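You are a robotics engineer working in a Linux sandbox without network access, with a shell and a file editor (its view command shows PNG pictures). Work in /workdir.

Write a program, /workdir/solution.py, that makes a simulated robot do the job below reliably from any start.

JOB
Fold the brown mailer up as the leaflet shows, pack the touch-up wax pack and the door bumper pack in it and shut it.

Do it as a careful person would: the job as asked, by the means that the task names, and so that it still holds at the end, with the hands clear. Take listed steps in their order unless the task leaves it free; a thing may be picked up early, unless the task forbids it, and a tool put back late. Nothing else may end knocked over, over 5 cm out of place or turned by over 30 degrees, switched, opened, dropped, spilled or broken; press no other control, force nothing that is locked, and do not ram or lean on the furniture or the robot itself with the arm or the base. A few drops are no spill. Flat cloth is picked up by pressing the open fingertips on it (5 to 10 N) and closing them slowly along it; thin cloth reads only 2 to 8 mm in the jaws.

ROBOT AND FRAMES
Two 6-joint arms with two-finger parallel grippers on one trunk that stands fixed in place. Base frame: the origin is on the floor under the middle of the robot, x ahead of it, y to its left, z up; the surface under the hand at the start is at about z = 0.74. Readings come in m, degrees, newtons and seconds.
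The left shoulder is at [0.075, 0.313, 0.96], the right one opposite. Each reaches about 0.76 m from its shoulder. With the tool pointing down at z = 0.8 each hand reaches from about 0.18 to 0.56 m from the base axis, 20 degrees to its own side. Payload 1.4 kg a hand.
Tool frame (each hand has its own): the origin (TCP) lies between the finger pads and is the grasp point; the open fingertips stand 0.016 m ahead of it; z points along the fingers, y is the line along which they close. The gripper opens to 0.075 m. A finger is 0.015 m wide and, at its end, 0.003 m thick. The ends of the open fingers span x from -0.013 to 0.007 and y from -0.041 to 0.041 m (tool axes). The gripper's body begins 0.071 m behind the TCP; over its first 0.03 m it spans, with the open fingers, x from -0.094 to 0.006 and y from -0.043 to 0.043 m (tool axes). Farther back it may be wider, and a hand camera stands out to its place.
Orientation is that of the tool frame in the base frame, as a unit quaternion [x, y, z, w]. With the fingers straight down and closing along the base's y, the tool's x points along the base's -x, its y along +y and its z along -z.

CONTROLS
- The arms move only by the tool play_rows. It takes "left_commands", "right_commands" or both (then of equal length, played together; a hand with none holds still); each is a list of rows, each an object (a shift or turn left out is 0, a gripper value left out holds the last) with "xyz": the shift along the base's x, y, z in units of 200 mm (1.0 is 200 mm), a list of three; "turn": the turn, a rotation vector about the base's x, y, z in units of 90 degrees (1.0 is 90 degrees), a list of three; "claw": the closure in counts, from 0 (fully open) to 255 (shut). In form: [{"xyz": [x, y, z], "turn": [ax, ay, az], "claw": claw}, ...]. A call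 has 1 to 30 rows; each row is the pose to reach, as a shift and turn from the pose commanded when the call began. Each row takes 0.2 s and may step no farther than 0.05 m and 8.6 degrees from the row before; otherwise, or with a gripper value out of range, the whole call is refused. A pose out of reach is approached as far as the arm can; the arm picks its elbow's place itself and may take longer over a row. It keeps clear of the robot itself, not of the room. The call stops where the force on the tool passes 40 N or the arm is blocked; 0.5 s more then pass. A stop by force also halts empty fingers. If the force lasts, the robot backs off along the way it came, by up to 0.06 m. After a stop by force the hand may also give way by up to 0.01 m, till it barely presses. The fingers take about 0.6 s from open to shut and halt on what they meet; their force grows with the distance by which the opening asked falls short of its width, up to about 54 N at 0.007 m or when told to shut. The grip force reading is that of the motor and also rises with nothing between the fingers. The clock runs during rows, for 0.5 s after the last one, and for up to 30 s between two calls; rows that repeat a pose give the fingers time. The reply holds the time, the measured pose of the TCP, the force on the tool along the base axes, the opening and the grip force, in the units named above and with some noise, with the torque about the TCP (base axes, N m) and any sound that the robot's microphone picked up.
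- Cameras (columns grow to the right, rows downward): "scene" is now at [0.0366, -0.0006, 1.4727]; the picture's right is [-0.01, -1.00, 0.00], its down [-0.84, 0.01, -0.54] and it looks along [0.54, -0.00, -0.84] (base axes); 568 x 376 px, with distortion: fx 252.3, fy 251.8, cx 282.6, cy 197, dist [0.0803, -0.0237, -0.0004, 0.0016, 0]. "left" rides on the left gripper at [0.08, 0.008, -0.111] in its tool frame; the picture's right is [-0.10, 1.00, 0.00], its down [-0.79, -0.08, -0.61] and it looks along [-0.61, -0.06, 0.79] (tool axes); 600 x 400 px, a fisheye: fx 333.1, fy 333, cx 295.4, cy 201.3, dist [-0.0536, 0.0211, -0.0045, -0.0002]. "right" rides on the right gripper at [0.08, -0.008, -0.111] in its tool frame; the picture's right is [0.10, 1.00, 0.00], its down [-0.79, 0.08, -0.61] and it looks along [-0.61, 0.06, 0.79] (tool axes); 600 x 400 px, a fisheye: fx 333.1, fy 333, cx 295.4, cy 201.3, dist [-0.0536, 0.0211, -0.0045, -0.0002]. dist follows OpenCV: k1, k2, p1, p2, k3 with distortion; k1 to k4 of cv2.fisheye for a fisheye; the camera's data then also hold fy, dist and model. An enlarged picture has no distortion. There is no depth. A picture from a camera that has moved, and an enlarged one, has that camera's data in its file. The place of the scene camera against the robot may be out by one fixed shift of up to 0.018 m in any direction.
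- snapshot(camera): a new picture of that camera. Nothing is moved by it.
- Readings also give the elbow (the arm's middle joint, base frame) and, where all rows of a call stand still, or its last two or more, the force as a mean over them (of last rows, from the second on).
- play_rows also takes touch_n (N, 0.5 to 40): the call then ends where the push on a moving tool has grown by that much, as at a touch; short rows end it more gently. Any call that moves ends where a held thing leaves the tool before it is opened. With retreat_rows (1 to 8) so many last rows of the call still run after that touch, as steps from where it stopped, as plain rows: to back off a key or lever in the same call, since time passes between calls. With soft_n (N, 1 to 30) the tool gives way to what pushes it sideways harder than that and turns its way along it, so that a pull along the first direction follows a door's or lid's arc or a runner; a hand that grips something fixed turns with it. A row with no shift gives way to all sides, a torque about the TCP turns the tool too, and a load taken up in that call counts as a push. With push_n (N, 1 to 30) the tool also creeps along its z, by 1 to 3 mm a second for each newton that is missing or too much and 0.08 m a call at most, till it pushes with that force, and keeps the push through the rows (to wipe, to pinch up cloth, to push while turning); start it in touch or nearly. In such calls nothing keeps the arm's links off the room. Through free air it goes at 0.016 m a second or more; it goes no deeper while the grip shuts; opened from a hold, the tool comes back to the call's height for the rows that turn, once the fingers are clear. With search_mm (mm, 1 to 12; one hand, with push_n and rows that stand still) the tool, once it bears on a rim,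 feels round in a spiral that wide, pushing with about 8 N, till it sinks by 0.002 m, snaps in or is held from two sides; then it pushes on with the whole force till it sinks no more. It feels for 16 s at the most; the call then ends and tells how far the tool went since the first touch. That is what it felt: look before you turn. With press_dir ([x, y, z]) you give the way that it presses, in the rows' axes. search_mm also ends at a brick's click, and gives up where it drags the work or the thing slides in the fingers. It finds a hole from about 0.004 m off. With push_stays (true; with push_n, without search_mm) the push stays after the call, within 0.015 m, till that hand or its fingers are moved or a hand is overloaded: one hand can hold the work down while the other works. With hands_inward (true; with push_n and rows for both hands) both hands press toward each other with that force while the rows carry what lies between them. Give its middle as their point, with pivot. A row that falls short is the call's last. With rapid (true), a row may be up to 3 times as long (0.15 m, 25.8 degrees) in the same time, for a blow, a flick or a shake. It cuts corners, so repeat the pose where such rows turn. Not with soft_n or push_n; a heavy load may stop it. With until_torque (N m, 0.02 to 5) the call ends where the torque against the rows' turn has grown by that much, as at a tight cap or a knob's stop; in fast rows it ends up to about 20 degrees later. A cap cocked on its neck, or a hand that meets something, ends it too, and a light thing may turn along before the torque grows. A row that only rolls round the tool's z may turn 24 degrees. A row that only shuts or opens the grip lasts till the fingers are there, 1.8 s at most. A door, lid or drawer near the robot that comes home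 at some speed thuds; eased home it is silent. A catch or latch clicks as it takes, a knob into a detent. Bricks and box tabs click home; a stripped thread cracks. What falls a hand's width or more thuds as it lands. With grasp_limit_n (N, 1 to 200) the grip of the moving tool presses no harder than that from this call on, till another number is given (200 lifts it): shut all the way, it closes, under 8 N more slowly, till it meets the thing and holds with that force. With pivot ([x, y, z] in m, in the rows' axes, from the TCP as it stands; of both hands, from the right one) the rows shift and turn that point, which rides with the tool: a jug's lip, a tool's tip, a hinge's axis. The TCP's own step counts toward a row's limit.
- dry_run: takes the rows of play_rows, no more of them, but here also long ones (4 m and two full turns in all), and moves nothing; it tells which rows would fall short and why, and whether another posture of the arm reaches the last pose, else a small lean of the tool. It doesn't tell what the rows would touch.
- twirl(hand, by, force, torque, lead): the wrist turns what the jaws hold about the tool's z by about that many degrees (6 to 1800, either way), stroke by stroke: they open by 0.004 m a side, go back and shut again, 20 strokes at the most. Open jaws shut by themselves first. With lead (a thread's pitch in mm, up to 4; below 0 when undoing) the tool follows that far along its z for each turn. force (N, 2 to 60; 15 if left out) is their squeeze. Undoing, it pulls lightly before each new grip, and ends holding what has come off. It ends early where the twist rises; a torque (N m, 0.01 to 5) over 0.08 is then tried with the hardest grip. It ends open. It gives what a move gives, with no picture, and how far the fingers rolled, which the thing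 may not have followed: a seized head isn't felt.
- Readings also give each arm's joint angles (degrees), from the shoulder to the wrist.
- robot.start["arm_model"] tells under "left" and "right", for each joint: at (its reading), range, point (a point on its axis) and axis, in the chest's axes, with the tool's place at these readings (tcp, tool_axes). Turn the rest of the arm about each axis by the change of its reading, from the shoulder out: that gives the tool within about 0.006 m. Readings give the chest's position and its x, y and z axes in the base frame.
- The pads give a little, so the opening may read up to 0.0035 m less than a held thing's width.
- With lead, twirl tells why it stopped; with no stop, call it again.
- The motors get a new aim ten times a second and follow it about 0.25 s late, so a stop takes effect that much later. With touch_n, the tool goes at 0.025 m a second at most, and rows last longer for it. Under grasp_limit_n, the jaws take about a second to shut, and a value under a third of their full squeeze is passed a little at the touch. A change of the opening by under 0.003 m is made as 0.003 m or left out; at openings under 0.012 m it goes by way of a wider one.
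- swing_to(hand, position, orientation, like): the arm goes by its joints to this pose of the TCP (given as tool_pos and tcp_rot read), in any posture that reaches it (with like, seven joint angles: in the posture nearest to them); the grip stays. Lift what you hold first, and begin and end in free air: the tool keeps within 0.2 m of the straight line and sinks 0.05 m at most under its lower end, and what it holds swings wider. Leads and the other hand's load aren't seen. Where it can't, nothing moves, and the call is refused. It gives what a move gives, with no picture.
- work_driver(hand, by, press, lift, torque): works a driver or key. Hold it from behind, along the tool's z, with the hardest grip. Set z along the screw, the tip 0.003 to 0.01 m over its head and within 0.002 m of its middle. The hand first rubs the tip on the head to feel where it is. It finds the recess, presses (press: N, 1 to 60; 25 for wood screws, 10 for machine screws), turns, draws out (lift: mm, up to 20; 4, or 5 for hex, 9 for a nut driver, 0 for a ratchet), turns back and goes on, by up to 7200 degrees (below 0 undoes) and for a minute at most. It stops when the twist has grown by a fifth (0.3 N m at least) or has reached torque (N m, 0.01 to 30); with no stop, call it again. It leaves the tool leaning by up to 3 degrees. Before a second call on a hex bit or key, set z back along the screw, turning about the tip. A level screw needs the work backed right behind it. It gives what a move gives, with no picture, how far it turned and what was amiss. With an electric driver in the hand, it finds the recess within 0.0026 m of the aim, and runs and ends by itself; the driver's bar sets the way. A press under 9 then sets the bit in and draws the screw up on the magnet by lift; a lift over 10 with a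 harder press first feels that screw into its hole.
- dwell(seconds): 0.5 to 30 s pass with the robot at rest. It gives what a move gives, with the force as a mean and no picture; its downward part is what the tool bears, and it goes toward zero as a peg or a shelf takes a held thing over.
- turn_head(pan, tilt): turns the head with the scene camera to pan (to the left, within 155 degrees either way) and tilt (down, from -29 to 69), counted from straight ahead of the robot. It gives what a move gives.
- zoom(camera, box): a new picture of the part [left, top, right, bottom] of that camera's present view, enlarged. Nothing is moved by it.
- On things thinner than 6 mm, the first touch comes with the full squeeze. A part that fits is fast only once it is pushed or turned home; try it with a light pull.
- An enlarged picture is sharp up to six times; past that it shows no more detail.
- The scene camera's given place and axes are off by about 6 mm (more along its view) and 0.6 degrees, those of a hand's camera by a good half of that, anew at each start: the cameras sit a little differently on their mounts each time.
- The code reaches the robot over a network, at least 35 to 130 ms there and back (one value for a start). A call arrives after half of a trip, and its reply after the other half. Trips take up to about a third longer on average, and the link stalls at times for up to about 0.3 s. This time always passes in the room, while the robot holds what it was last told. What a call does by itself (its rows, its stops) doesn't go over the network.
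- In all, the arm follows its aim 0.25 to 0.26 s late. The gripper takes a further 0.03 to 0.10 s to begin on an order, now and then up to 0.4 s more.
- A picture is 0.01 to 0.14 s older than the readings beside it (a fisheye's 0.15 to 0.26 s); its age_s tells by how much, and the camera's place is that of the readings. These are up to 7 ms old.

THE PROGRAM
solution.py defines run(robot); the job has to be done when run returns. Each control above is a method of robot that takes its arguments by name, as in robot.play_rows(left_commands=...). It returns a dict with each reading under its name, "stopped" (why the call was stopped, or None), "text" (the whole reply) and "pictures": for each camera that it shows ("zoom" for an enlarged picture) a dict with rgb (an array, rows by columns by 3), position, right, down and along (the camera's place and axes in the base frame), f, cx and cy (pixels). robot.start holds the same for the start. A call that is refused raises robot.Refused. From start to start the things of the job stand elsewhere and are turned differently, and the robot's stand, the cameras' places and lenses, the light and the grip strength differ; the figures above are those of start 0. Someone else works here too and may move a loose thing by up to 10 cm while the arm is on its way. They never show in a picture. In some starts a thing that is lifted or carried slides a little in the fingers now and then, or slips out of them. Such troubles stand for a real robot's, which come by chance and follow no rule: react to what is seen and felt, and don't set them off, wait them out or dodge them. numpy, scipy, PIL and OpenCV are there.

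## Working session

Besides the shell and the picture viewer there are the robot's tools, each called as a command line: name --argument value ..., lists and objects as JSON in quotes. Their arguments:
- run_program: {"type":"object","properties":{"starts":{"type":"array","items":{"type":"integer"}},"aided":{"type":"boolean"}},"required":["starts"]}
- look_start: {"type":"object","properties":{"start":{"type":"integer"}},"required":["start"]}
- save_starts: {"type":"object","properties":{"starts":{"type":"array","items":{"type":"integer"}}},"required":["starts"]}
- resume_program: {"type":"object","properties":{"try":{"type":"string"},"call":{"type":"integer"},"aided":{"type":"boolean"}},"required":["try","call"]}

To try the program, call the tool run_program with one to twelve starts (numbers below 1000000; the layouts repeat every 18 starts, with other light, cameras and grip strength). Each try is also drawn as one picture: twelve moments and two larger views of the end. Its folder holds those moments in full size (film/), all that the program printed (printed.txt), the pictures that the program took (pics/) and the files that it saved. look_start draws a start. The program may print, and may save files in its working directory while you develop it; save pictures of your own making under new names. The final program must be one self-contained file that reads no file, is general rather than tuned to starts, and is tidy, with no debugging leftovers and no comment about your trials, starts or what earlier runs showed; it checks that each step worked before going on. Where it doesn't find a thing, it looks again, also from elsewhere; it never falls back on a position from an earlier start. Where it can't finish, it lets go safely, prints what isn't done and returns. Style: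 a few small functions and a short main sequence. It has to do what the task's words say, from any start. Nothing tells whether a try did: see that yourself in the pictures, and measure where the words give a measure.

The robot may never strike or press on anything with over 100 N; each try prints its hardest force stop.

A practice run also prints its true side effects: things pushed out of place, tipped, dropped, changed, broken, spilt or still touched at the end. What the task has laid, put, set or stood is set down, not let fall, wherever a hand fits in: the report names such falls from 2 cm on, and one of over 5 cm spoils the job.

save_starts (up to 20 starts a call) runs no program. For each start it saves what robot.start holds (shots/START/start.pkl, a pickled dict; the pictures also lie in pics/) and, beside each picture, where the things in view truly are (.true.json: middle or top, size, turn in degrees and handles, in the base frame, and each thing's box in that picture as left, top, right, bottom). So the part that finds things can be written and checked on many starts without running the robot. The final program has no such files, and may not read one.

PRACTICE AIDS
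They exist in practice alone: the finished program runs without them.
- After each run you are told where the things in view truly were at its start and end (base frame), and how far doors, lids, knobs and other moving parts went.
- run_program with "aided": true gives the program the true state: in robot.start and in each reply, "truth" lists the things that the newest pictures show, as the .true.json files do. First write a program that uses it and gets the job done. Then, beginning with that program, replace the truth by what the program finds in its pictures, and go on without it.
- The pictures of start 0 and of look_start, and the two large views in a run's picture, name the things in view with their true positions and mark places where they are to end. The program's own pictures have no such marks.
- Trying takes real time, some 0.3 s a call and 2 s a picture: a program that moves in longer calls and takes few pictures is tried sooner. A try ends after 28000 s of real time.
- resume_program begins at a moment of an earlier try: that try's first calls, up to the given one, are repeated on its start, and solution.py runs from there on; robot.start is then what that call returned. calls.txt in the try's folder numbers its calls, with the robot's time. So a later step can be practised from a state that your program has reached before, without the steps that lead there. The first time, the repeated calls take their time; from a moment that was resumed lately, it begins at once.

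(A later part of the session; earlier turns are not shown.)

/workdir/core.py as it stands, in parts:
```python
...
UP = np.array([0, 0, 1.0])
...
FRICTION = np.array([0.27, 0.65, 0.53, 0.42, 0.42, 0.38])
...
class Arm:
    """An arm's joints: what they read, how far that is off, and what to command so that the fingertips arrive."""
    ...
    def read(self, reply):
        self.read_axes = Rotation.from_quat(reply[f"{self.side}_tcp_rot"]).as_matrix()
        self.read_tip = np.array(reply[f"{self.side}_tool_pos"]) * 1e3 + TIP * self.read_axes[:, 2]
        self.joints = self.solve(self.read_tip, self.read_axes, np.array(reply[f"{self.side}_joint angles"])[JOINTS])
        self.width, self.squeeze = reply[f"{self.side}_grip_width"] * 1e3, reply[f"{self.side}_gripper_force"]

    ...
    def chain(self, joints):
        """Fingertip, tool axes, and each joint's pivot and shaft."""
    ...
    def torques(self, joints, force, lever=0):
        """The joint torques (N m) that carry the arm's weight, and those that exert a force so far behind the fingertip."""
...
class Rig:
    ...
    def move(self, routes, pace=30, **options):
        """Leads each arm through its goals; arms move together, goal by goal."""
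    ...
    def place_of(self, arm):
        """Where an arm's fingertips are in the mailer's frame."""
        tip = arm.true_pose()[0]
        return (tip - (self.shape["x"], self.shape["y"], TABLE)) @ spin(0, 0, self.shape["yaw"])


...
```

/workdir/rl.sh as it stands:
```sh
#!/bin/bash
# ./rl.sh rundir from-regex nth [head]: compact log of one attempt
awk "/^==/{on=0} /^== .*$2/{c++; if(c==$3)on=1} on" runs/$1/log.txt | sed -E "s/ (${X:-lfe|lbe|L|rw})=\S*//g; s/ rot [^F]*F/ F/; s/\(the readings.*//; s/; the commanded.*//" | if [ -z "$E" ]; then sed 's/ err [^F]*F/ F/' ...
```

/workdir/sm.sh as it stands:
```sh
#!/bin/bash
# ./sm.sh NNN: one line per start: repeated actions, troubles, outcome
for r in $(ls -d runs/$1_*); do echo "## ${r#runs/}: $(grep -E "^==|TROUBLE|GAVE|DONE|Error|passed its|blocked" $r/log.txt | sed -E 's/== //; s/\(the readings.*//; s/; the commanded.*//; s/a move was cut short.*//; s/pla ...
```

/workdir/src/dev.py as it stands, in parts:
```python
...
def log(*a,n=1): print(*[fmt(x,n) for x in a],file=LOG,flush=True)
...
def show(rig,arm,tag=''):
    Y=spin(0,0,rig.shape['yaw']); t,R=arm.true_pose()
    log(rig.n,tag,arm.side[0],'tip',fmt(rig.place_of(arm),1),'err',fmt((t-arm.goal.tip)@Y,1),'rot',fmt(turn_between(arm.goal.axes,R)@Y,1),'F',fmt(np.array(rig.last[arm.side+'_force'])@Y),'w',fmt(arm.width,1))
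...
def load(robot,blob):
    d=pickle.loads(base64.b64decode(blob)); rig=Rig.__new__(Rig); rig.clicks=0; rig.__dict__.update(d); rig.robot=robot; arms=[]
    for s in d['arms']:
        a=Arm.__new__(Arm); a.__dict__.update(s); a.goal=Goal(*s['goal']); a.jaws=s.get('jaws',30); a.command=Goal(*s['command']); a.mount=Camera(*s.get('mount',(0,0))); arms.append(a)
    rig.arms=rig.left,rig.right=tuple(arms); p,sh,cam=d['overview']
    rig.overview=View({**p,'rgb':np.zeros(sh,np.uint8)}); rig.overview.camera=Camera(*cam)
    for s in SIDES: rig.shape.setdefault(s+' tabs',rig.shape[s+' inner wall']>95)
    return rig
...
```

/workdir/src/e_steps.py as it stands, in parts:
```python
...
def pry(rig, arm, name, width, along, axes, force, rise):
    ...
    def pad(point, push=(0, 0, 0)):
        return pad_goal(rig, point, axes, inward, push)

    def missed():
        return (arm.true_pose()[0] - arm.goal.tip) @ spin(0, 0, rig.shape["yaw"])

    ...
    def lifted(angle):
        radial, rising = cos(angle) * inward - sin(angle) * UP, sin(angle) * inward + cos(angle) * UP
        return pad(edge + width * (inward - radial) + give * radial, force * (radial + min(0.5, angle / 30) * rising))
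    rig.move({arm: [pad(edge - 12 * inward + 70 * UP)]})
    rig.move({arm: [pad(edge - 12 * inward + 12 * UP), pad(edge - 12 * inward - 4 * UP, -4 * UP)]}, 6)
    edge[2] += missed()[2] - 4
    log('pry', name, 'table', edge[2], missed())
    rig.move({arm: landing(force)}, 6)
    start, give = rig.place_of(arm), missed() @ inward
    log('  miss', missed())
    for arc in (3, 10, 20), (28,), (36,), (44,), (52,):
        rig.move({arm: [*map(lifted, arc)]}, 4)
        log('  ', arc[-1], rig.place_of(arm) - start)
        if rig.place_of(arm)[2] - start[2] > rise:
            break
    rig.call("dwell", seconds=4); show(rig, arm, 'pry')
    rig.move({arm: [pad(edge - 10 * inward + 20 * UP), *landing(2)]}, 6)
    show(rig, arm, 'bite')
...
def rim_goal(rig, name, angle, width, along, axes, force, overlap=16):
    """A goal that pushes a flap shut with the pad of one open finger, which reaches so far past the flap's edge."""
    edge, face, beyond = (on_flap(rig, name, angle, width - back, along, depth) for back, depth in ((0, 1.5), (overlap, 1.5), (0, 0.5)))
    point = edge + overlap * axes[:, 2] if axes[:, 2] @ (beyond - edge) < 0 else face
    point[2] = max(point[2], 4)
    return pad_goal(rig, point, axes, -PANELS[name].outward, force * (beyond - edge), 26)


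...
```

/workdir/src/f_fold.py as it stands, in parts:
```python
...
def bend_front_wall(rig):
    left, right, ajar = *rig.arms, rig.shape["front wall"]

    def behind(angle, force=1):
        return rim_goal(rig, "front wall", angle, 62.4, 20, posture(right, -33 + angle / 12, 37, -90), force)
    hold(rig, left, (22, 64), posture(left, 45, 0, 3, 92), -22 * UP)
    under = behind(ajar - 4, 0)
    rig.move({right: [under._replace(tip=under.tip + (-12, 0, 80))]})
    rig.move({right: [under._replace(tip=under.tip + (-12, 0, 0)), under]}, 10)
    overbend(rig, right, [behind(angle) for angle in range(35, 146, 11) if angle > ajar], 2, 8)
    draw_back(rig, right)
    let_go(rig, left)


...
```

```bash
cd /workdir; cat > cl.sh <<'E'
#!/bin/bash
# ./cl.sh run: the click phases
for s in r l; do o=$([ $s = r ] && echo l || echo r); X="lfe|lbe|L|rw|lw|rfe|rbe|${o}o|${o}t|${o}i" V='TROUBLE|^[0-9]+ f[0-9]|on ears|drawn|eased|held thing' ./rl.sh $1 roll_side_$s ${2:-1} 2,${3:-20} | sed -E 's/^== .*level/level/; s/ [lr] tip//'; done
E
chmod +x cl.sh; ./cl.sh 104_start7; ./cl.sh 105_start13; ./sm.sh 104; ./sm.sh 105
```

```text
level  F=76.0 B=70.9 ro=94.8 rt=53.1 ri=17.6 | F=86.0 B=91.1 ro=90.3 rt=61.7 ri=16.3 | F=84.3 B=88.9 ro=90.4 rt=61.8 ri=16.2
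287 rolled 19.3 -77.0 41.0 F -3 -4 4 w 36.5 | F=84.3 B=89.2 ro=90.3 rt=92.6 ri=45.9
291 down 23.0 -91.2 22.7 F -6 -3 18 w 13.3 | F=83.7 B=87.5 ro=89.9 rt=69.9 ri=108.7
293 (10, 14, -4) g0 23.3 -89.0 23.3 F -1 1 10 w 12.9 | F=83.7 B=87.5 ro=89.8 rt=69.8 ri=108.6
295 (10, 0, -4) g60 23.2 -90.7 23.2 F 0 3 10 w 8.7 | F=83.7 B=87.5 ro=89.9 rt=70.2 ri=109.9
297 (17, 0, 9) g60 21.5 -91.1 21.3 F -10 -14 22 w 9.9 | F=83.7 B=87.6 ro=90.4 rt=76.2 ri=104.1
299 play_rows None ['heard: click, click']
299 (18, 14, 4) g0 23.2 -91.2 20.6 F 1 3 16 w 13.7 | F=84.2 B=87.6 ro=89.6 rt=85.6 ri=94.3
305 SV 412 -1 -2 d(+0 +0 -0.0) F=88. B=90. ro=90. rt=80/86 ri=100/93 ag 0.26

level  F=88.0 B=89.4 lo=90.4 lt=67.3 li=18.3
367 rolled 19.0 77.4 33.6 F -3 3 4 w 35.3 | F=88.0 B=89.3 lo=90.3 lt=99.3 li=46.4
372 down 22.0 90.6 22.9 F -7 3 20 w 13.7 | F=88.0 B=89.3 lo=89.8 lt=70.0 li=108.3
374 (10, 14, -4) g0 22.3 88.3 24.0 F -2 -1 11 w 13.3 | F=88.0 B=89.3 lo=89.8 lt=70.0 li=108.3
376 (10, 0, -4) g60 22.5 89.2 23.6 F -2 -0 8 w 8.4 |tilt 2 z 745.0 F=88.0 B=88.8 lo=89.8 lt=75.3 li=104.9
378 (17, 0, 9) g60 27.8 82.6 22.0 F -5 7 17 w 9.1 | F=88.0 B=88.9 lo=90.4 lt=78.2 li=102.1
380 play_rows None ['heard: click, click']
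380 (18, 14, 4) g0 27.3 87.1 21.2 F 2 -2 11 w 12.5 |tilt 3 z 747.0 F=89.0 B=89.1 lo=89.6 lt=90.0 li=90.5
385 SV 419 -2 -5 d(-1 +0 -0.4) F=89. B=88. lo=90. lt=80/89 li=100/90 ag 0.26

level  F=77.4 B=70.5 ro=94.5 rt=59.0 ri=20.7 | F=92.3 B=88.7 ro=90.2 rt=66.9 ri=18.4 | F=91.1 B=87.2 ro=90.2 rt=67.0 ri=18.3
298 rolled 18.3 -77.0 38.3 F -3 -3 3 w 35.6 | F=91.1 B=87.1 ro=90.4 rt=99.0 ri=42.5
302 down 28.2 -89.2 23.8 F -2 -1 15 w 13.3 | F=91.1 B=85.0 ro=89.7 rt=70.2 ri=105.3
304 (10, 14, -4) g2 28.8 -89.1 24.9 F 3 3 8 w 13.0 | F=91.1 B=85.1 ro=89.6 rt=70.2 ri=105.3
306 (10, 0, -4) g52 28.6 -90.4 24.6 F 1 1 8 w 8.6 | F=91.1 B=85.0 ro=89.9 rt=70.2 ri=109.9
308 (17, 0, 9) g52 25.3 -91.0 21.7 F -9 -14 18 w 10.7 | F=91.1 B=85.0 ro=90.4 rt=77.7 ri=102.6
310 play_rows None ['heard: click, click']
310 (18, 14, 4) g0 24.6 -92.2 19.4 F 3 2 13 w 13.8 | F=91.1 B=85.2 ro=89.6 rt=91.5 ri=88.9
316 SV 408 -1 -1 d(-1 +0 +0.3) F=91. B=88. ro=90. rt=80/91 ri=100/88 ag 0.21


## 104_start7: 267_roll_r 305_raise_l 330_raise_l 354_roll_l 385_carry 
## 105_start13: 278_roll_r 316_raise_l 341_raise_l GAVE UP the left outer wall stays unfolded 
```

```bash
cd /workdir; for a in "104_start7 1" "104_start7 2" "105_start13 1" "105_start13 2" "100_start12 1" "100_start12 2" "100_start6 1" "100_start8 1"; do set -- $a; echo "# $a"; awk "/^==/{on=0} /^== .*raise_side_l/{c++; if(c==$2)on=1} on" runs/$1/log.txt | grep -vE "^[0-9]+ f[0-9]|^==" | sed -E 's/ (lfe|lbe|L|rw|lw|rfe|rbe|ro|rt|ri|F|B)=\S*//g; s/pry left wall top//' | tr -s ' ' | tr '\n' '|' | cut -c1-520; echo; done; echo; echo right; for a in 6 7 8 12 13; do awk "/^==/{on=0} /^== .*raise_side_r/{c++; if(c==1)on=1} on" runs/100_start$a/log.txt | grep -vE "^[0-9]+ f[0-9]|^==|bite|SV" | sed -E 's/pry right wall top//' | tr -s ' ' | tr '\n' '|' | cut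 -c1-330; echo; done
```

```text
# 104_start7 1
 table 1.6 -1.5 3.1 5.6| miss 0.0 10.7 0.0| 20 -0.7 -14.0 21.2| 28 -0.6 -15.9 29.4| 36 -0.9 -19.3 37.9| 44 -1.0 -23.0 44.6|316 pry l tip -1.0 191.6 50.2 err -1.0 -1.3 -9.1 rot -1.3 -2.5 1.1 F 1 6 -1 w 39.9|317 bite l tip -2.0 211.3 5.2 err -2.0 7.2 0.2 rot 0.2 -2.5 1.6 F -3 4 11 w 39.9|330 SV 412 -2 -2 d(+0 -0 +0.1) lo=1. lt=18. li=0/4 ag 0.27|

# 104_start7 2
 table 1.8 0.1 3.5 2.6| miss -0.3 10.1 0.1| 20 0.2 -24.4 22.6| 28 -0.0 -28.9 31.4| 36 -0.2 -34.3 39.8|340 pry l tip -0.5 179.7 45.5 err -0.5 -19.7 -5.4 rot -5.1 -2.7 0.5 F -1 2 -2 w 40.3|341 bite l tip -0.4 210.4 5.6 err -0.4 6.3 0.3 rot 0.1 -2.4 1.6 F 0 4 11 w 40.3|354 SV 412 -2 -2 d(+0 -0 +0.1) lo=42. lt=19. li=0/7 ag 0.25|

# 105_start13 1
 table 0.2 -3.9 2.1 4.2| miss -1.6 8.4 0.6| 20 0.1 -12.1 16.9| 28 -0.2 -13.7 25.5| 36 -0.2 -16.8 33.6| 44 -0.2 -20.1 40.4|327 pry l tip -1.8 192.2 44.9 err -1.8 1.0 -11.4 rot -0.7 -2.4 1.0 F 1 5 -1 w 40.3|328 bite l tip -3.7 210.6 3.9 err -3.7 6.5 0.2 rot 0.8 -1.8 1.5 F -7 5 13 w 40.0|341 SV 408 -1 -1 d(-1 -0 +0.4) ag 0.22|

# 105_start13 2
 table 0.4 -4.5 2.2 3.5| miss -2.2 9.5 0.3| 20 1.6 -12.9 18.1| 28 1.7 -14.8 27.3| 36 1.5 -17.5 34.0| 44 1.7 -21.1 41.4|352 pry l tip -0.5 192.3 45.8 err -0.5 0.3 -11.5 rot -0.6 -2.4 0.9 F -0 4 -1 w 40.6|353 bite l tip -3.2 211.3 4.0 err -3.2 7.2 0.2 rot 0.5 -1.9 1.6 F -3 5 14 w 40.3|366 SV 408 -1 -1 d(-1 -0 +0.3) ag 0.22|GAVE UP the left outer wall stays unfolded|

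# 100_start12 1
 table 2.2 -1.4 2.5 6.2| miss -0.6 10.0 -0.2| 20 -0.2 -13.9 20.5| 28 -0.5 -15.9 29.9| 36 -0.4 -18.8 36.7| 44 -0.6 -22.5 44.0|304 pry l tip -1.2 191.4 49.8 err -1.2 -0.9 -9.6 rot -1.0 -2.4 1.2 F -1 5 -1 w 40.6|305 bite l tip -1.5 212.6 5.6 err -1.5 8.5 -0.0 rot 0.3 -2.3 1.8 F -5 4 13 w 40.6|318 SV 412 -2 -2 d(+1 +0 +0.6) lt=18/13 li=0/6 ag 0.23|

# 100_start12 2
 table 2.0 -0.2 3.0 5.8| miss -0.3 10.0 0.2| 20 1.0 -23.1 22.3| 28 0.6 -27.9 32.0| 36 0.4 -33.4 41.0|328 pry l tip 0.1 180.5 46.8 err 0.1 -18.8 -4.2 rot -4.6 -2.9 0.5 F 2 1 -2 w 40.0|329 bite l tip -1.2 211.0 5.8 err -1.2 6.9 0.4 rot 0.3 -2.6 1.6 F -4 6 10 w 40.0|342 SV 412 -3 -1 d(+1 -1 +0.7) lo=45/42 lt=15. li=0/8 ag 0.20|

# 100_start6 1
 table 0.4 -4.5 0.3 4.4| miss -1.3 -3.8 1.5| 20 0.7 -2.6 19.3| 28 0.5 -5.2 28.3| 36 0.4 -8.6 35.2| 44 0.3 -14.5 40.7|318 pry l tip -1.0 185.4 46.4 err -1.0 3.0 -1.6 rot 0.7 0.3 -0.1 F -1 6 0 w 40.6|319 bite l tip 1.2 199.5 5.4 err 1.2 -4.6 1.5 rot -0.5 -0.3 -0.3 F -1 1 3 w 40.2|331 SV 410 0 -0 d(-2 +0 +0.8) lo=45. lt=16/10 li=0/6 ag 0.21|

# 100_start8 1
 table 0.9 -6.3 0.5 4.9| miss -2.1 -3.7 1.3| 20 0.2 -2.6 20.4| 28 0.3 -5.0 27.6| 36 0.2 -8.5 34.7| 44 -0.0 -14.2 41.2|337 pry l tip -2.1 185.1 47.9 err -2.1 2.6 -0.7 rot 0.7 0.5 -0.1 F -0 5 0 w 40.6|338 bite l tip -4.5 202.1 5.4 err -4.5 -2.0 1.0 rot 0.3 0.5 -0.5 F -4 2 3 w 40.3|351 SV 413 -4 1 d(-0 -1 +0.5) lo=44. lt=17/10 li=0/6 ag 0.25|


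right
 table 2.0 -4.3 -0.3 6.0| miss -1.7 2.9 0.9| 20 0.1 3.4 21.5| 28 -0.0 5.7 28.4| 36 -0.4 9.4 36.3| 44 -0.4 17.1 42.6|265 pry r tip -2.2 -183.4 49.2 err -2.2 -0.3 -1.1 rot -0.5 0.3 0.3 F -1 -5 0 w 40.2|

 table 1.7 -4.0 1.3 5.7| miss -1.4 2.3 1.0| 20 0.1 3.2 21.5| 28 -0.1 5.8 29.1| 36 -0.3 9.5 36.1| 44 -0.2 15.0 42.2|254 pry r tip -1.5 -186.5 48.6 err -1.5 -2.9 -1.8 rot -0.7 0.1 0.3 F -1 -6 0 w 40.3|

 table 2.3 -4.0 0.6 6.3| miss 0.0 2.7 1.1| 20 0.2 2.9 21.2| 28 -0.1 5.9 28.8| 36 -0.1 8.9 35.6| 44 -0.2 15.4 42.1|283 pry r tip -0.2 -185.7 49.4 err -0.2 -2.5 -1.4 rot -0.6 0.1 0.4 F 0 -5 -0 w 40.3|

 table 1.4 -5.1 -0.6 5.4| miss 0.6 3.2 1.0| 20 0.3 2.9 21.9| 28 0.2 5.2 28.7| 36 0.4 9.2 36.2| 44 0.3 15.3 42.7|234 pry r tip 0.6 -184.8 49.0 err 0.6 -1.9 -0.5 rot -0.6 0.0 0.1 F -1 -4 1 w 40.3|

 table 1.6 -4.1 -0.3 5.6| miss -1.9 3.1 1.1| 20 0.5 2.6 20.2| 28 0.3 4.3 26.9| 36 0.3 8.5 34.7| 44 -0.1 14.7 41.5|265 pry r tip -2.1 -186.0 48.0 err -2.1 -3.0 -1.7 rot -0.8 0.7 0.4 F -1 -6 0 w 40.6|
```

```bash
cd /workdir; python3 - <<'E'
s=open('src/e_steps.py').read()
s=s.replace("""    start, give = rig.place_of(arm), missed() @ inward
""","""    for relief in 0, 2, 4:
        if missed() @ inward < -3:
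            log('  stuck', missed())
            rig.move({arm: [pad(edge, force * inward + relief * UP)] * 2}, 6)
    start, give = rig.place_of(arm), missed() @ inward
""")
open('src/e_steps.py','w').write(s)
E
cat t_e.py; for s in 14 10; do awk '/^== .*crack/{c++} c>=1' runs/100_start$s/log.txt | grep -E "SV|stopped|^==|f[0-9]" | head -16 | cut -c1-260; done
```

```text
import pickle,sys,numpy as np,glob
from core import *
import core,__main__
R,P=pickle.load(open(glob.glob('runs/%s*/rec.pkl'%sys.argv[1])[0],'rb'))
a,b=int(sys.argv[2]),int(sys.argv[3])
for e in R:
    if a<=e['n']<=b:
        r=e['r']; print(e['n'],'t%.1f'%r['time'],[k for k in e['arms']],*[(s,np.round(np.array(r[s+'_tool_pos'])*1e3,1).tolist(),np.round(r[s+'_force']).tolist(),round(r[s+'_grip_width']*1e3,1)) for s in sys.argv[4:]])
== 131_crack_front_wall
146 SV 395 -5 -1 d(-0 +0 +0.3) F=22. B=80. lfe=0. lbe=0. rbe=0. L=-1. rw=11. ag 0.25
== 146_slide
151 SV 411 -2 -3 d(-0 +0 -0.1) F=22. B=79. lfe=0. lbe=0. rbe=0. L=-2. rw=10. ag 0.25
== 151_bend_front_wall
156 play_rows stopped in row 10 (right hand): the force on the tool passed its limit at 40 N (the readings are from after the stop); the commanded pose is now the measured one ['stopped in row 10 (right hand): the force on the tool passed its limit at 40 N (th
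TROUBLE a move was cut short (stopped in row 10 (right hand): the force on the tool passed its limit at 40 N (the readings are from after the stop); the commanded pose is now the measured one)
160 SV 412 -3 -3 d(+0 +0 -0.3) F=18. B=79. lfe=0. lbe=0. rbe=0. L=-2. rw=10. ag 0.25
== 160_bend_front_wall
165 play_rows stopped in row 9 (right hand): the force on the tool passed its limit at 40 N (the readings are from after the stop); the commanded pose is now the measured one ['stopped in row 9 (right hand): the force on the tool passed its limit at 40 N (the 
TROUBLE a move was cut short (stopped in row 9 (right hand): the force on the tool passed its limit at 40 N (the readings are from after the stop); the commanded pose is now the measured one)
169 SV 413 -4 -3 d(-0 -0 -0.3) F=18. B=79. lfe=0. lbe=0. rbe=0. L=-2. rw=10. ag 0.24
== 169_bend_front_wall
174 play_rows stopped in row 10 (right hand): the force on the tool passed its limit at 40 N (the readings are from after the stop); the commanded pose is now the measured one ['stopped in row 10 (right hand): the force on the tool passed its limit at 40 N (th
TROUBLE a move was cut short (stopped in row 10 (right hand): the force on the tool passed its limit at 40 N (the readings are from after the stop); the commanded pose is now the measured one)
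178 SV 414 -7 -3 d(+0 +0 +0.5) F=18. B=79. lfe=0. lbe=0. rbe=0. L=-2. rw=10. ag 0.24
== 132_crack_front_wall
147 SV 393 -7 4 d(+1 -0 -0.7) F=22. B=77. lfe=0. lbe=0. rbe=0. L=-2. rw=12. ag 0.21
== 147_slide
152 SV 410 0 -3 d(+1 -0 -0.2) F=20/23 B=77. lfe=0. lbe=0. rbe=0. L=-2. rw=12. ag 0.21
== 152_bend_front_wall
157 play_rows stopped in row 10 (right hand): the force on the tool passed its limit at 40 N (the readings are from after the stop); the commanded pose is now the measured one ['stopped in row 10 (right hand): the force on the tool passed its limit at 40 N (th
TROUBLE a move was cut short (stopped in row 10 (right hand): the force on the tool passed its limit at 40 N (the readings are from after the stop); the commanded pose is now the measured one)
161 SV 410 -1 -3 d(+0 -0 -0.3) F=16. B=77. lfe=0. lbe=0. rbe=0. L=-2. rw=12. ag 0.21
== 161_bend_front_wall
167 f2.5 r tip -92.3 32.2 31.7 err -1.4 2.5 0.3 rot 0.6 0.4 0.8 F -3 -1 -4 w 26.2
168 f3.8 r tip -87.2 31.7 39.4 err -3.8 2.1 -1.0 rot 0.2 1.1 0.7 F -5 -1 -5 w 26.4
169 f5.0 r tip -78.2 31.3 47.7 err -3.8 1.6 -0.1 rot 0.1 0.8 0.3 F -5 -1 -3 w 26.4
170 f3.5 r tip -58.6 25.4 57.4 err 5.3 5.4 7.6 rot 1.3 -1.1 0.2 F -5 -1 -6 w 26.4
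171 f4.3 r tip -57.8 25.2 56.0 err -2.5 5.2 3.6 rot 1.0 0.6 0.7 F -6 -2 2 w 26.4
172 f5.5 r tip -49.7 24.8 55.7 err -3.3 4.8 2.3 rot 1.1 0.6 0.9 F -10 -6 4 w 26.4
173 f5.4 r tip -34.3 24.5 56.8 err 3.1 4.5 4.2 rot 1.3 -0.4 0.2 F -7 -0 3 w 26.4
```

```bash
cd /workdir; python3 t_e.py 100_start14 155 158 right; python3 t_e.py 100_start10 156 158 right;  python3 t_e.py 100_start10 165 167 right; python3 - <<'E'
import pickle,numpy as np
from core import *
for run,ns in (('100_start14',(156,165)),('100_start10',(157,166)),('100_start7',(155,)),('100_start12',(134,)),('100_start13',(165,))):
    R,P=pickle.load(open('runs/%s/rec.pkl'%run,'rb'))
    for e in R:
        if e['n'] in ns and 'right' in e['arms']:
            a=e['arms']['right']; r=e['r']; ax=Rotation.from_quat(r['right_tcp_rot']).as_matrix(); tip=np.array(r['right_tool_pos'])*1e3+16*ax[:,2]
            print(run,e['n'],'goal',a['goal'][0].round(1),'cmd',a['cmd'][0].round(1),'read',tip.round(1),r['right_force'],r['right_grip_width'],r['right_joint angles']); print(a['goal'][1].round(2).T.tolist())
E
grep -h offs runs/100_start{14,10,7,12,13}/log.txt | cut -c1-200
```

```text
155 t335.1 ['right'] ('right', [292.8, 34.6, 841.5], [-2.0, -5.0, 1.0], 25.9)
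156 t337.8 ['right'] ('right', [294.6, 34.8, 764.5], [-0.0, 2.0, -0.0], 25.9)
157 t340.8 ['right'] ('right', [254.8, -18.9, 826.6], [3.0, 3.0, -3.0], 30.1)
158 t343.8 ['left'] ('right', [254.7, -19.0, 826.5], [2.0, 2.0, -2.0], 30.1)
156 t348.7 ['right'] ('right', [294.6, 39.8, 852.6], [-1.0, -4.0, 1.0], 25.9)
157 t351.2 ['right'] ('right', [293.9, 40.7, 775.8], [-0.0, 0.0, -0.0], 25.9)
158 t354.3 ['right'] ('right', [255.6, -11.7, 837.6], [2.0, 2.0, -3.0], 30.0)
165 t377.9 ['right'] ('right', [294.7, 37.5, 847.7], [-2.0, -4.0, 3.0], 25.9)
166 t380.5 ['right'] ('right', [295.4, 35.7, 774.0], [-17.0, -15.0, 23.0], 25.9)
167 t381.9 ['left', 'right'] ('right', [317.3, 40.0, 790.3], [-3.0, -1.0, -4.0], 26.2)
100_start14 156 goal [314.4  33.2 755.1] cmd [312.9  40.8 746.5] read [301.5  44.4 753.7] [-0.2, 1.9, -0.5] 0.0259 [60.5, 31.8, 0.0, 139.3, -38.4, 94.6, -37.1]
[[0.27, -0.81, -0.51], [-0.85, 0.05, -0.52], [0.45, 0.58, -0.68]]
100_start14 165 goal [314.   32.7 751.3] cmd [312.3  40.1 742.5] read [297.4  40.5 753.5] [0.9, 0.3, -0.2] 0.0262 [61.3, 31.2, 0.0, 140.1, -38.0, 96.0, -36.2]
[[0.27, -0.82, -0.51], [-0.85, 0.05, -0.53], [0.45, 0.58, -0.68]]
100_start10 157 goal [312.4  34.3 752.6] cmd [317.4  47.8 756.5] read [301.3  50.3 765.4] [-0.5, 0.0, -0.1] 0.0259 [63.0, 31.1, 0.0, 140.0, -40.1, 98.0, -44.3]
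[[0.28, -0.81, -0.51], [-0.85, 0.04, -0.53], [0.45, 0.58, -0.68]]
100_start10 166 goal [311.5  33.3 750.9] cmd [316.4  46.7 754.7] read [302.7  45.4 763.6] [-17.0, -15.1, 23.4] 0.0259 [62.1, 31.0, 0.0, 140.9, -40.8, 96.8, -45.2]
[[0.28, -0.81, -0.51], [-0.85, 0.04, -0.53], [0.45, 0.58, -0.68]]
100_start7 155 goal [313.3  33.  755.3] cmd [308.4  30.2 740.9] read [298.8  31.  745. ] [-11.5, -8.6, 11.5] 0.0258 [60.3, 31.8, 0.0, 139.8, -35.9, 95.2, -37.2]
[[0.27, -0.81, -0.51], [-0.85, 0.04, -0.52], [0.45, 0.58, -0.68]]
100_start12 134 goal [314.   32.2 755.8] cmd [314.7  42.4 752.4] read [305.2  42.6 757.2] [-11.6, -9.5, 13.0] 0.0259 [60.4, 31.4, 0.0, 139.9, -38.5, 94.0, -44.9]
[[0.28, -0.81, -0.51], [-0.85, 0.04, -0.52], [0.44, 0.58, -0.68]]
100_start13 165 goal [314.2  33.5 754.6] cmd [322.5  34.1 749.7] read [310.7  34.2 754.6] [-10.4, -8.7, 10.5] 0.026 [59.2, 31.3, 0.0, 140.0, -37.9, 94.4, -43.1]
[[0.28, -0.81, -0.51], [-0.85, 0.04, -0.52], [0.45, 0.58, -0.68]]
trust 0.3 0.7 0.8 0.9 0.9 0.9 0.9 0.9 moved -0.0 0.0 -0.0 offs 0.6 -2.4 1.1 -2.2 -1.1 0.9 | -0.2 -2.3 1.2 -0.9 0.8 -3.4
trust 0.3 0.3 0.6 0.7 0.7 0.8 0.8 0.8 moved 0.1 0.2 -0.0 offs -0.2 -2.2 1.1 -1.2 -2.0 -1.6 | -1.5 -1.8 0.9 1.1 -1.7 4.2
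trust 0.5 0.5 0.7 0.8 0.8 0.8 0.8 0.9 moved 0.0 -0.1 0.0 offs 0.5 -2.1 0.5 -3.4 0.3 0.6 | -0.4 -2.1 0.6 -2.5 -0.4 -3.8
trust 0.6 0.6 0.8 0.9 0.9 0.9 0.9 0.9 moved 0.0 -0.1 -0.0 offs 1.2 -2.7 1.4 -3.0 1.4 2.4 | -0.9 -2.0 0.9 -0.3 0.3 3.3
trust 0.3 0.4 0.5 0.6 0.7 0.8 0.8 0.9 moved -0.0 0.0 0.0 offs -0.9 -1.8 0.9 -0.2 -1.5 -6.3 | 0.2 -2.0 0.8 -0.5 -0.9 1.8
```

```bash
cd /workdir; cat t_d.py; python3 - <<'E'
import pickle,numpy as np,glob
d=pickle.load(open('runs/100_start7/ck_267_roll_side_r.pkl','rb')); print(d['arms'][1]['limits'].tolist())
for run in ('100_start7','100_start12','100_start8','100_start6'):
    R,P=pickle.load(open('runs/%s/rec.pkl'%run,'rb'))
    print(run,[(e['n'],s[0],e['r'][s+'_joint angles'][3],np.round(e['r'][s+'_force']).astype(int).tolist()) for e in R for s in e['arms'] if e['r'][s+'_joint angles'][3]>135])
E
```

```text
import os; os.environ['OMP_NUM_THREADS']=os.environ['OPENBLAS_NUM_THREADS']='1'
from fake import *
from multiprocessing import Pool
import itertools
B=dict(back_wall=78); F=dict(B,front_wall=80); E=dict(F,left_front_ear=90,right_front_ear=90,left_back_ear=85,right_back_ear=85); X=dict(E,front_wall=88,back_wall=88)
S={'lift':(lift_lid,(),{}),'back':(bend_back_wall,(),dict(back_wall=40)),'crack':(crack_front_wall,(),dict(B,right_lid_wing=32)),'front':(bend_front_wall,(),dict(B,front_wall=27)),'earsl':(fold_ears,('left',),F),'earsr':(fold_ears,('right',),F),
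'raiser':(raise_side,('right',),E),'raisel':(raise_side,('left',),X),'rollr':(roll_side,('right',),dict(E,right_outer_wall=46)),'rolll':(roll_side,('left',),dict(X,left_outer_wall=46)),
'wingl':(fold_wing,('left',),X),'wingr':(fold_wing,('right',),X),'tuck':(fold_tuck,('right',),X),'shut':(shut_lid,(),dict(X,tuck_flap=46))}
def one(a):
    n,x,y,yaw=a; f,args,sh=S[n]; r=Fake(**{**dict(x=x,y=y,yaw=yaw),**{k.replace('_',' '):v for k,v in sh.items()}}); park(r)
    f(r,*[getattr(r,a) for a in args]); park(r)
    if not r.seen: return '.'
    k=min(r.seen,key=r.seen.get); return '%s%s%.0f'%(k[1],k[2][:2],max(-99,r.seen[k]))
if __name__=='__main__':
  for n in sys.argv[3:]:
    xs,yaws=eval(sys.argv[1]),eval(sys.argv[2])
    with Pool(2) as p: out=p.map(one,[(n,x,0,yaw) for x in xs for yaw in yaws])
    print(n,'yaws',yaws,' | '.join('%d: '%x+' '.join(out[i*len(yaws):(i+1)*len(yaws)]) for i,x in enumerate(xs)))
[[-148.0, 173.0], [-88.0, 118.0], [2.0, 175.0], [-88.0, 88.0], [2.0, 178.0], [-118.0, 118.0]]
100_start7 [(98, 'r', 144.5, [4, -2, 0]), (99, 'r', 148.9, [6, -1, 0]), (131, 'l', 140.2, [-3, 4, 1]), (132, 'l', 147.4, [0, 1, 1]), (133, 'l', 147.7, [-4, 4, 25]), (140, 'l', 155.5, [2, -5, -3]), (141, 'l', 155.8, [1, 0, -2]), (154, 'r', 137.1, [-1, -2, 2]), (155, 'r', 139.8, [-12, -9, 12]), (156, 'r', 137.0, [-2, 0, -4]), (157, 'r', 135.9, [-2, 1, -5]), (169, 'r', 140.9, [3, 5, -2]), (196, 'r', 137.8, [4, -1, -2]), (197, 'r', 140.3, [-1, -1, 2]), (198, 'r', 136.2, [-3, 1, 2]), (271, 'r', 159.3, [0, -1, 4]), (272, 'r', 153.2, [-2, -2, 3]), (273, 'r', 150.9, [-1, -1, -4]), (274, 'r', 147.2, [0, -2, -4]), (275, 'r', 143.5, [-2, -2, 2]), (276, 'r', 142.2, [-2, -3, 5]), (277, 'r', 141.5, [-3, -2, 3]), (333, 'r', 149.2, [0, 1, 2]), (335, 'r', 145.0, [-1, 0, -3]), (342, 'r', 160.1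, [2, -1, 2]), (343, 'r', 149.8, [-4, -2, 3]), (344, 'r', 148.3, [-3, -3, 4]), (345, 'r', 142.9, [-1, -2, -3]), (346, 'r', 136.9, [-2, -2, 4]), (396, 'r', 148.8, [2, 2, -1]), (398, 'r', 144.6, [0, 0, -4]), (404, 'r', 159.9, [0, -1, 4]), (405, 'r', 149.4, [-2, -2, 3]), (406, 'r', 148.1, [-2, -1, 4]), (407, 'r', 143.0, [0, -1, -3]), (408, 'r', 136.7, [-3, -4, 2]), (458, 'r', 148.5, [0, 1, 3]), (460, 'r', 144.6, [2, 0, -5]), (466, 'r', 158.7, [0, 0, 4]), (467, 'r', 148.9, [-3, -2, 4]), (468, 'r', 147.4, [-1, -2, 4]), (469, 'r', 142.4, [0, -1, -3]), (470, 'r', 136.6, [-1, 0, 0]), (520, 'r', 147.8, [0, 2, 2]), (522, 'r', 143.4, [1, 1, -3])]
100_start12 [(77, 'r', 145.2, [6, -1, -2]), (78, 'r', 149.6, [7, -2, 0]), (110, 'l', 139.6, [-4, 2, 0]), (111, 'l', 147.0, [-2, -1, -1]), (112, 'l', 146.8, [-2, 0, 17]), (119, 'l', 154.2, [3, -3, -2]), (120, 'l', 154.3, [0, -3, -2]), (133, 'r', 137.4, [0, -2, 0]), (134, 'r', 139.9, [-12, -10, 13]), (135, 'r', 136.9, [-2, 1, -1]), (136, 'r', 135.4, [-2, 1, -5]), (149, 'r', 140.1, [3, 4, -1]), (176, 'r', 137.9, [1, -1, 0]), (177, 'r', 140.7, [1, -1, 3]), (178, 'r', 136.3, [-6, 1, 3]), (251, 'r', 159.0, [2, -2, 3]), (252, 'r', 153.0, [-4, -1, 4]), (253, 'r', 150.5, [-2, -2, -3]), (254, 'r', 147.0, [0, -1, -3]), (255, 'r', 143.7, [-3, -4, 2]), (256, 'r', 142.2, [-3, -4, 4]), (257, 'r', 141.1, [-3, -2, 4]), (346, 'l', 155.5, [2, 3, 1]), (347, 'l', 148.6, [-3, 1, 2]), (348, 'l', 148.2, [0, 2, -4]), (349, 'l', 145.8, [0, 2, -3]), (350, 'l', 143.1, [-3, 3, 1]), (351, 'l', 141.8, [-3, 4, 3]), (352, 'l', 141.1, [-2, 3, 4]), (459, 'r', 153.2, [0, 0, 8]), (462, 'r', 141.9, [2, 3, 0])]
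100_start8 [(98, 'r', 145.7, [7, -2, -1]), (99, 'r', 149.9, [4, -2, 2]), (131, 'l', 140.1, [1, 1, 1]), (132, 'l', 146.9, [0, 0, 3]), (133, 'l', 147.2, [0, -1, 16]), (140, 'l', 155.0, [2, -2, -2]), (141, 'l', 154.8, [1, -2, -2]), (151, 'l', 139.2, [-4, 3, 0]), (152, 'l', 145.5, [0, 0, 4]), (153, 'l', 145.9, [0, 0, 15]), (160, 'l', 153.8, [1, -3, -1]), (161, 'l', 154.1, [-1, -1, -4]), (171, 'l', 138.8, [-4, 4, 0]), (172, 'l', 145.4, [-1, 0, 2]), (173, 'l', 145.1, [-2, 2, 16]), (180, 'l', 153.1, [2, -3, -2]), (181, 'l', 153.3, [-1, -1, -4]), (189, 'r', 137.5, [0, -2, 1]), (190, 'r', 138.6, [-3, -1, 2]), (191, 'r', 136.9, [-2, 0, -5]), (192, 'r', 135.4, [-2, 0, -6]), (205, 'r', 140.1, [3, 4, -3]), (226, 'r', 136.8, [0, -1, 3]), (301, 'r', 155.1, [1, -1, 2]), (302, 'r', 149.5, [-3, -1, 2]), (303, 'r', 147.9, [-1, -1, -3]), (304, 'r', 145.2, [-1, -3, -2]), (305, 'r', 141.7, [-3, -4, 1]), (306, 'r', 140.7, [-4, -4, 5]), (307, 'r', 140.0, [-2, -3, 5]), (355, 'l', 154.9, [2, 2, 4]), (356, 'l', 148.6, [-3, 0, 2]), (357, 'l', 146.8, [0, 1, -3]), (358, 'l', 144.1, [0, 1, -3]), (359, 'l', 140.7, [-4, 4, 3]), (360, 'l', 138.8, [-2, 3, 4]), (361, 'l', 138.7, [-4, 3, 5]), (520, 'r', 152.4, [-1, -1, 7]), (523, 'r', 136.6, [2, 2, 0])]
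100_start6 [(103, 'r', 155.3, [5, -3, 1]), (104, 'r', 159.4, [6, -2, -2]), (107, 'r', 137.5, [6, 1, 0]), (141, 'l', 138.8, [-3, 3, 0]), (142, 'l', 144.9, [0, 0, 3]), (143, 'l', 145.4, [-4, 3, 20]), (150, 'l', 153.1, [3, -3, -2]), (151, 'l', 152.6, [2, -2, -1]), (164, 'r', 137.3, [-3, -4, 2]), (165, 'r', 140.1, [-12, -9, 13]), (166, 'r', 137.4, [-4, -1, -5]), (167, 'r', 136.0, [-2, 1, -5]), (180, 'r', 140.6, [3, 4, -2]), (207, 'r', 138.5, [1, 0, -1]), (208, 'r', 141.0, [2, -2, 1]), (209, 'r', 136.5, [-5, 2, 1]), (282, 'r', 158.9, [0, -3, 3]), (283, 'r', 153.1, [-2, 0, 4]), (284, 'r', 150.9, [-1, -2, -3]), (285, 'r', 147.5, [-1, -2, -2]), (286, 'r', 143.8, [-2, -3, 2]), (287, 'r', 142.4, [-3, -4, 4]), (288, 'r', 141.3, [-3, -3, 6]), (335, 'l', 153.3, [1, 3, 4]), (336, 'l', 147.7, [-5, 1, 2]), (337, 'l', 146.6, [2, 2, -4]), (338, 'l', 143.5, [-1, 2, -3]), (339, 'l', 140.9, [-4, 4, 2]), (340, 'l', 140.0, [-1, 3, 4]), (341, 'l', 139.4, [-3, 3, 5]), (447, 'r', 154.4, [0, 0, 4]), (450, 'r', 144.0, [5, 4, 1])]
```

```bash
cd /workdir; python3 - <<'E'
s=open('src/e_steps.py').read()
s=s.replace("point[2] = max(point[2], 4)","point[2] = max(point[2], 11)")
open('src/e_steps.py','w').write(s)
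s=open('src/f_fold.py').read()
s=s.replace("""    rig.move({right: [under._replace(tip=under.tip + (-12, 0, 0)), under]}, 10)
""","""    rig.move({right: [under._replace(tip=under.tip + (-12, 0, 0)), under]}, 6); show(rig, right, 'under')
""")
open('src/f_fold.py','w').write(s)
E
for s in 8 6 7; do awk '/^== .*crack/{c++} /^== .*bend_front/{exit} c>=1' runs/100_start$s/log.txt | grep -vE "^==" | head -12 | cut -c1-150; echo; done; awk '/^== .*bend_front/{c++} /^== .*fold_ears_l/{d++} c>=2 && d<2' runs/100_start10/log.txt | grep -E "SV|entered|^==|f[0-9]" | awk '/^== .*ears_l/{on=1} on||/SV/' | cut -c1-150
```

```text
136 pinch r tip 81.8 -109.3 125.3 err -0.3 -1.0 1.2 rot 0.1 0.1 -0.1 F -8 0 -0 w 21.4
138 tipped r tip -22.4 -122.3 197.7 err 4.8 -14.1 -8.1 rot -2.8 0.1 -2.5 F 5 -3 -0 w 2.8
145 SV 393 -9 4 d(-0 -1 -0.4) F=-0. B=81. lfe=0. rfe=0. lbe=0. rbe=0. rt=0. ri=0. L=-2. rw=11. ag 0.26
150 SV 407 -0 -8 d(-1 -0 -0.6) F=-0. B=79. lfe=0. rfe=0. lbe=0. rbe=0. L=-1. rw=12. ag 0.25
156 pinch r tip 84.3 -109.0 124.8 err 0.7 -0.8 0.9 rot 0.0 0.2 0.1 F 0 1 -0 w 28.2
158 tipped r tip -22.2 -114.0 201.0 err 3.7 -5.7 -5.2 rot -1.2 -0.4 -0.9 F 6 -2 0 w 2.5
165 SV 396 -9 -1 d(-0 +0 -0.1) F=7/14 B=78. lfe=0. rfe=0. lbe=0. rbe=0. L=-1. rw=11. ag 0.24
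170 SV 408 -2 -8 d(+0 +0 +0.1) F=7/14 B=78. lfe=0. rfe=0. lbe=0. rbe=0. L=-1. rw=11. ag 0.25
176 pinch r tip 85.7 -109.3 123.5 err -0.3 -1.1 0.2 rot -0.1 0.2 -0.2 F -7 0 -0 w 33.2
178 tipped r tip -25.5 -117.8 197.2 err -2.1 -9.5 -9.9 rot -2.0 1.6 -1.1 F 4 -2 -0 w 2.5
185 SV 408 -2 -3 d(-1 -0 +0.0) F=17. B=80. rfe=0. lbe=0. L=-1. rw=10/6 ag 0.25

146 pinch r tip 79.5 -109.4 125.1 err -0.5 -1.1 0.6 rot -0.4 -0.1 0.3 F -1 1 0 w 20.7
148 tipped r tip -26.7 -113.4 201.1 err 2.6 -5.2 -3.9 rot -1.0 -0.3 -0.7 F 5 -2 0 w 2.7
155 SV 383 -10 3 d(-2 +1 +0.8) F=23. B=74 lfe=0. L=3 rw=15/11 ag 0.23
160 SV 410 -1 -2 d(-1 +1 +0.7) F=22. B=74 lfe=0. L=3 rw=14/11 ag 0.22

136 pinch r tip 81.4 -109.0 126.1 err 0.2 -0.7 1.7 rot -0.2 -0.1 0.1 F -0 1 -1 w 18.6
138 tipped r tip -28.8 -111.4 200.8 err -0.6 -3.2 -4.6 rot -0.9 0.7 -0.2 F 6 -1 -1 w 2.7
145 SV 395 -8 1 d(+0 +0 -0.5) F=22. B=80. lfe=0. lbe=0. rbe=0. L=-2. rw=12/8 ag 0.26
150 SV 410 -2 -3 d(+1 +1 +0.2) F=22. B=79. lfe=0. lbe=0. rbe=0. L=-2. rw=12/8 ag 0.26

184 SV 415 -6 -0 d(+1 +0 +0.0) F=82. B=76. lfe=0. rfe=0. lbe=0. rbe=0. L=-2. rw=12. ag 0.16
216 SV 416 -6 -0 d(+1 -0 -0.7) F=77. B=73. lfe=0. rfe=86. lbe=0. rbe=84. L=-2. rw=12. ag 0.20
== 216_fold_ears_l
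221 entered l tip 70.1 136.3 4.5 err -7.3 7.4 -7.7 rot 1.2 2.3 -1.2 F -4 -0 2 w 0.0
222 f0.4 l tip 57.9 138.8 7.3 err -4.5 6.4 -9.4 rot 0.9 1.7 -1.0 F 6 0 -3 w 0.0
223 f1.4 l tip 44.9 136.1 10.7 err -2.3 6.4 -10.7 rot 0.8 1.4 -1.4 F 8 2 -0 w 0.0
224 f2.2 l tip 26.7 128.8 16.3 err -7.4 7.6 -9.1 rot 0.3 2.6 -1.2 F 4 2 -2 w 0.0
225 f1.9 l tip 9.9 110.6 20.6 err -15.1 2.3 -7.6 rot -1.2 4.1 -1.9 F 4 3 -4 w 0.0
226 f2.1 l tip 4.5 94.5 24.5 err -16.7 0.3 -4.9 rot -2.3 3.9 -3.0 F 1 3 -2 w 0.0
227 f3.0 l tip 6.4 77.5 24.8 err -15.9 -2.1 -4.2 rot -2.3 3.3 -3.5 F 1 1 -1 w 0.0
228 f3.0 l tip 19.4 63.0 27.5 err -8.7 -3.3 0.3 rot -2.6 1.2 -3.2 F -1 1 2 w 0.0
229 f3.0 l tip 31.6 58.6 22.4 err -4.1 1.0 -2.5 rot -1.6 0.4 -2.0 F -1 1 2 w 0.0
234 entered l tip -79.6 135.2 6.1 err -3.4 6.3 -5.6 rot 2.1 1.5 0.5 F -1 5 8 w 0.0
235 f0.9 l tip -60.3 137.3 9.5 err 0.6 4.9 -5.7 rot 1.8 0.2 0.2 F -0 -1 0 w 0.0
236 f2.2 l tip -46.5 134.7 12.3 err -1.2 5.0 -6.5 rot 1.9 0.4 0.0 F -0 1 0 w 0.0
237 f2.9 l tip -31.2 124.3 17.3 err 0.8 3.0 -4.5 rot 1.5 -0.1 0.1 F -5 2 1 w 0.0
238 f3.0 l tip -26.6 109.1 19.1 err -3.9 0.7 -4.8 rot 1.4 0.4 -0.1 F -4 2 -1 w 0.0
239 f3.0 l tip -24.0 97.0 19.9 err -5.1 2.8 -4.8 rot 1.3 0.8 -0.4 F -3 2 1 w 0.0
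240 f2.1 l tip -25.7 77.3 21.4 err -5.7 -2.3 -3.2 rot 0.5 1.0 -0.5 F -1 2 2 w 0.0
241 f0.8 l tip -34.3 66.7 18.0 err -8.4 0.4 -5.2 rot 1.0 1.6 -0.4 F 5 1 -0 w 0.0
242 f0.9 l tip -36.2 63.0 14.3 err -2.5 5.3 -7.1 rot 1.7 0.7 0.0 F 4 1 -1 w 0.0
248 SV 423 -5 -4 d(+0 -1 -0.4) F=76. B=62. lfe=104/98 rfe=86. lbe=55. rbe=84. L=-3/0 rw=13/9 ag 0.18
== 248_carry_box
255 SV 410 -2 -3 d(+0 -0 -0.8) F=82. B=65. lfe=104/97 rfe=86. lbe=56. rbe=84. L=-2. rw=13/9 ag 0.17
```

```bash
cd /workdir; cat > t_g.py <<'E'
import pickle,numpy as np,glob,sys
from core import *
np.set_printoptions(precision=2,suppress=True,linewidth=200)
for run in sorted(glob.glob('runs/%s_*'%sys.argv[1])):
    R,P=pickle.load(open(run+'/rec.pkl','rb')); d=pickle.load(open(sorted(glob.glob(run+'/ck_*'))[0],'rb'))
    for s in d['arms']:
        a=Arm.__new__(Arm); a.__dict__.update(s)
        E=[e['arms'][a.side] for e in R if a.side in e['arms'] and e['n']<=54]
        res=np.array([e['q']-e['aim'] for e in E]); dr=np.array([e['drift'] for e in E]); tg=np.array([a.torques(e['aim'],np.zeros(3))[0] for e in E])
        tips=np.array([a.chain(e['q'])[0]-a.chain(e['aim'])[0] for e in E])
        out=[]
        for j in range(6):
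            A=np.c_[dr[:,j],np.ones(len(E))]; c=np.linalg.lstsq(A,res[:,j],rcond=None)[0]; out.append((FRICTION[j]-c[0],c[1],np.std(res[:,j]-A@c)))
        o=np.array(out); print(run[9:],a.side[0],len(E),'f',o[:,0],'b',o[:,1],'sd',o[:,2],'tip',tips.mean(0).round(0),tips.std(0).round(0))
E
python3 t_g.py 100
```

```text
start10 l 13 f [0.25 0.7  0.57 0.46 0.61 0.33] b [-0.06  0.05  0.11 -0.14  0.07  0.11] sd [0.21 0.19 0.32 0.24 0.22 0.22] tip [-0.  0. -1.] [1. 1. 1.]
start10 r 13 f [0.18 0.8  0.57 0.53 0.44 0.43] b [-0.05  0.2  -0.27  0.24  0.   -0.21] sd [0.14 0.23 0.37 0.22 0.15 0.15] tip [0. 0. 0.] [2. 1. 2.]
start12 l 13 f [0.25 0.76 0.75 0.36 0.5  0.44] b [-0.01 -0.08  0.27 -0.23  0.01  0.  ] sd [0.13 0.13 0.31 0.25 0.19 0.07] tip [-1.  0. -1.] [1. 1. 1.]
start12 r 13 f [0.28 0.63 0.66 0.5  0.55 0.44] b [ 0.14  0.09 -0.09  0.12  0.16  0.11] sd [0.1  0.16 0.21 0.22 0.18 0.16] tip [-0.  0. -1.] [1. 1. 1.]
start13 l 15 f [0.18 0.61 0.33 0.38 0.39 0.42] b [ 0.07 -0.    0.09  0.03  0.09  0.11] sd [0.15 0.26 0.25 0.28 0.11 0.23] tip [-0. -0. -0.] [2. 1. 1.]
start13 r 13 f [0.22 0.78 0.68 0.44 0.49 0.32] b [ 0.07  0.    0.13 -0.03  0.08 -0.04] sd [0.15 0.25 0.34 0.28 0.21 0.16] tip [-1.  0. -1.] [1. 1. 1.]
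start14 l 13 f [0.14 0.54 0.49 0.48 0.39 0.39] b [-0.08 -0.16  0.2   0.07 -0.01 -0.18] sd [0.12 0.26 0.29 0.26 0.2  0.12] tip [-1.  1. -0.] [1. 1. 1.]
start14 r 13 f [0.26 0.7  0.6  0.38 0.49 0.42] b [ 0.02  0.05  0.15 -0.13  0.01 -0.02] sd [0.12 0.25 0.32 0.2  0.1  0.15] tip [-0. -0. -1.] [1. 1. 1.]
start6 l 15 f [0.25 0.71 0.49 0.53 0.38 0.53] b [-0.07  0.    0.11  0.08  0.04 -0.09] sd [0.15 0.37 0.4  0.43 0.24 0.23] tip [-1.  1. -0.] [1. 1. 1.]
start6 r 13 f [0.35 0.71 0.43 0.22 0.49 0.44] b [-0.04  0.06  0.25 -0.22 -0.05 -0.09] sd [0.15 0.26 0.22 0.2  0.16 0.22] tip [-0. -0. -1.] [1. 1. 1.]
start7 l 13 f [0.19 0.6  0.47 0.23 0.46 0.33] b [ 0.03 -0.12  0.34 -0.2   0.09  0.12] sd [0.16 0.14 0.2  0.17 0.17 0.19] tip [-1.  0. -1.] [1. 1. 1.]
start7 r 13 f [0.26 0.67 0.62 0.46 0.49 0.35] b [-0.05  0.1  -0.03 -0.06 -0.03 -0.14] sd [0.11 0.2  0.24 0.28 0.09 0.21] tip [ 0. -0. -1.] [1. 1. 1.]
start8 l 15 f [0.2  0.79 0.68 0.53 0.47 0.34] b [-0.   -0.12  0.27 -0.03  0.01 -0.02] sd [0.16 0.28 0.46 0.37 0.21 0.22] tip [-1.  0.  0.] [1. 1. 1.]
start8 r 13 f [0.25 0.72 0.63 0.39 0.42 0.28] b [ 0.02  0.13 -0.04 -0.12  0.06 -0.01] sd [0.16 0.23 0.34 0.28 0.17 0.2 ] tip [ 0.  0. -1.] [1. 1. 1.]
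```

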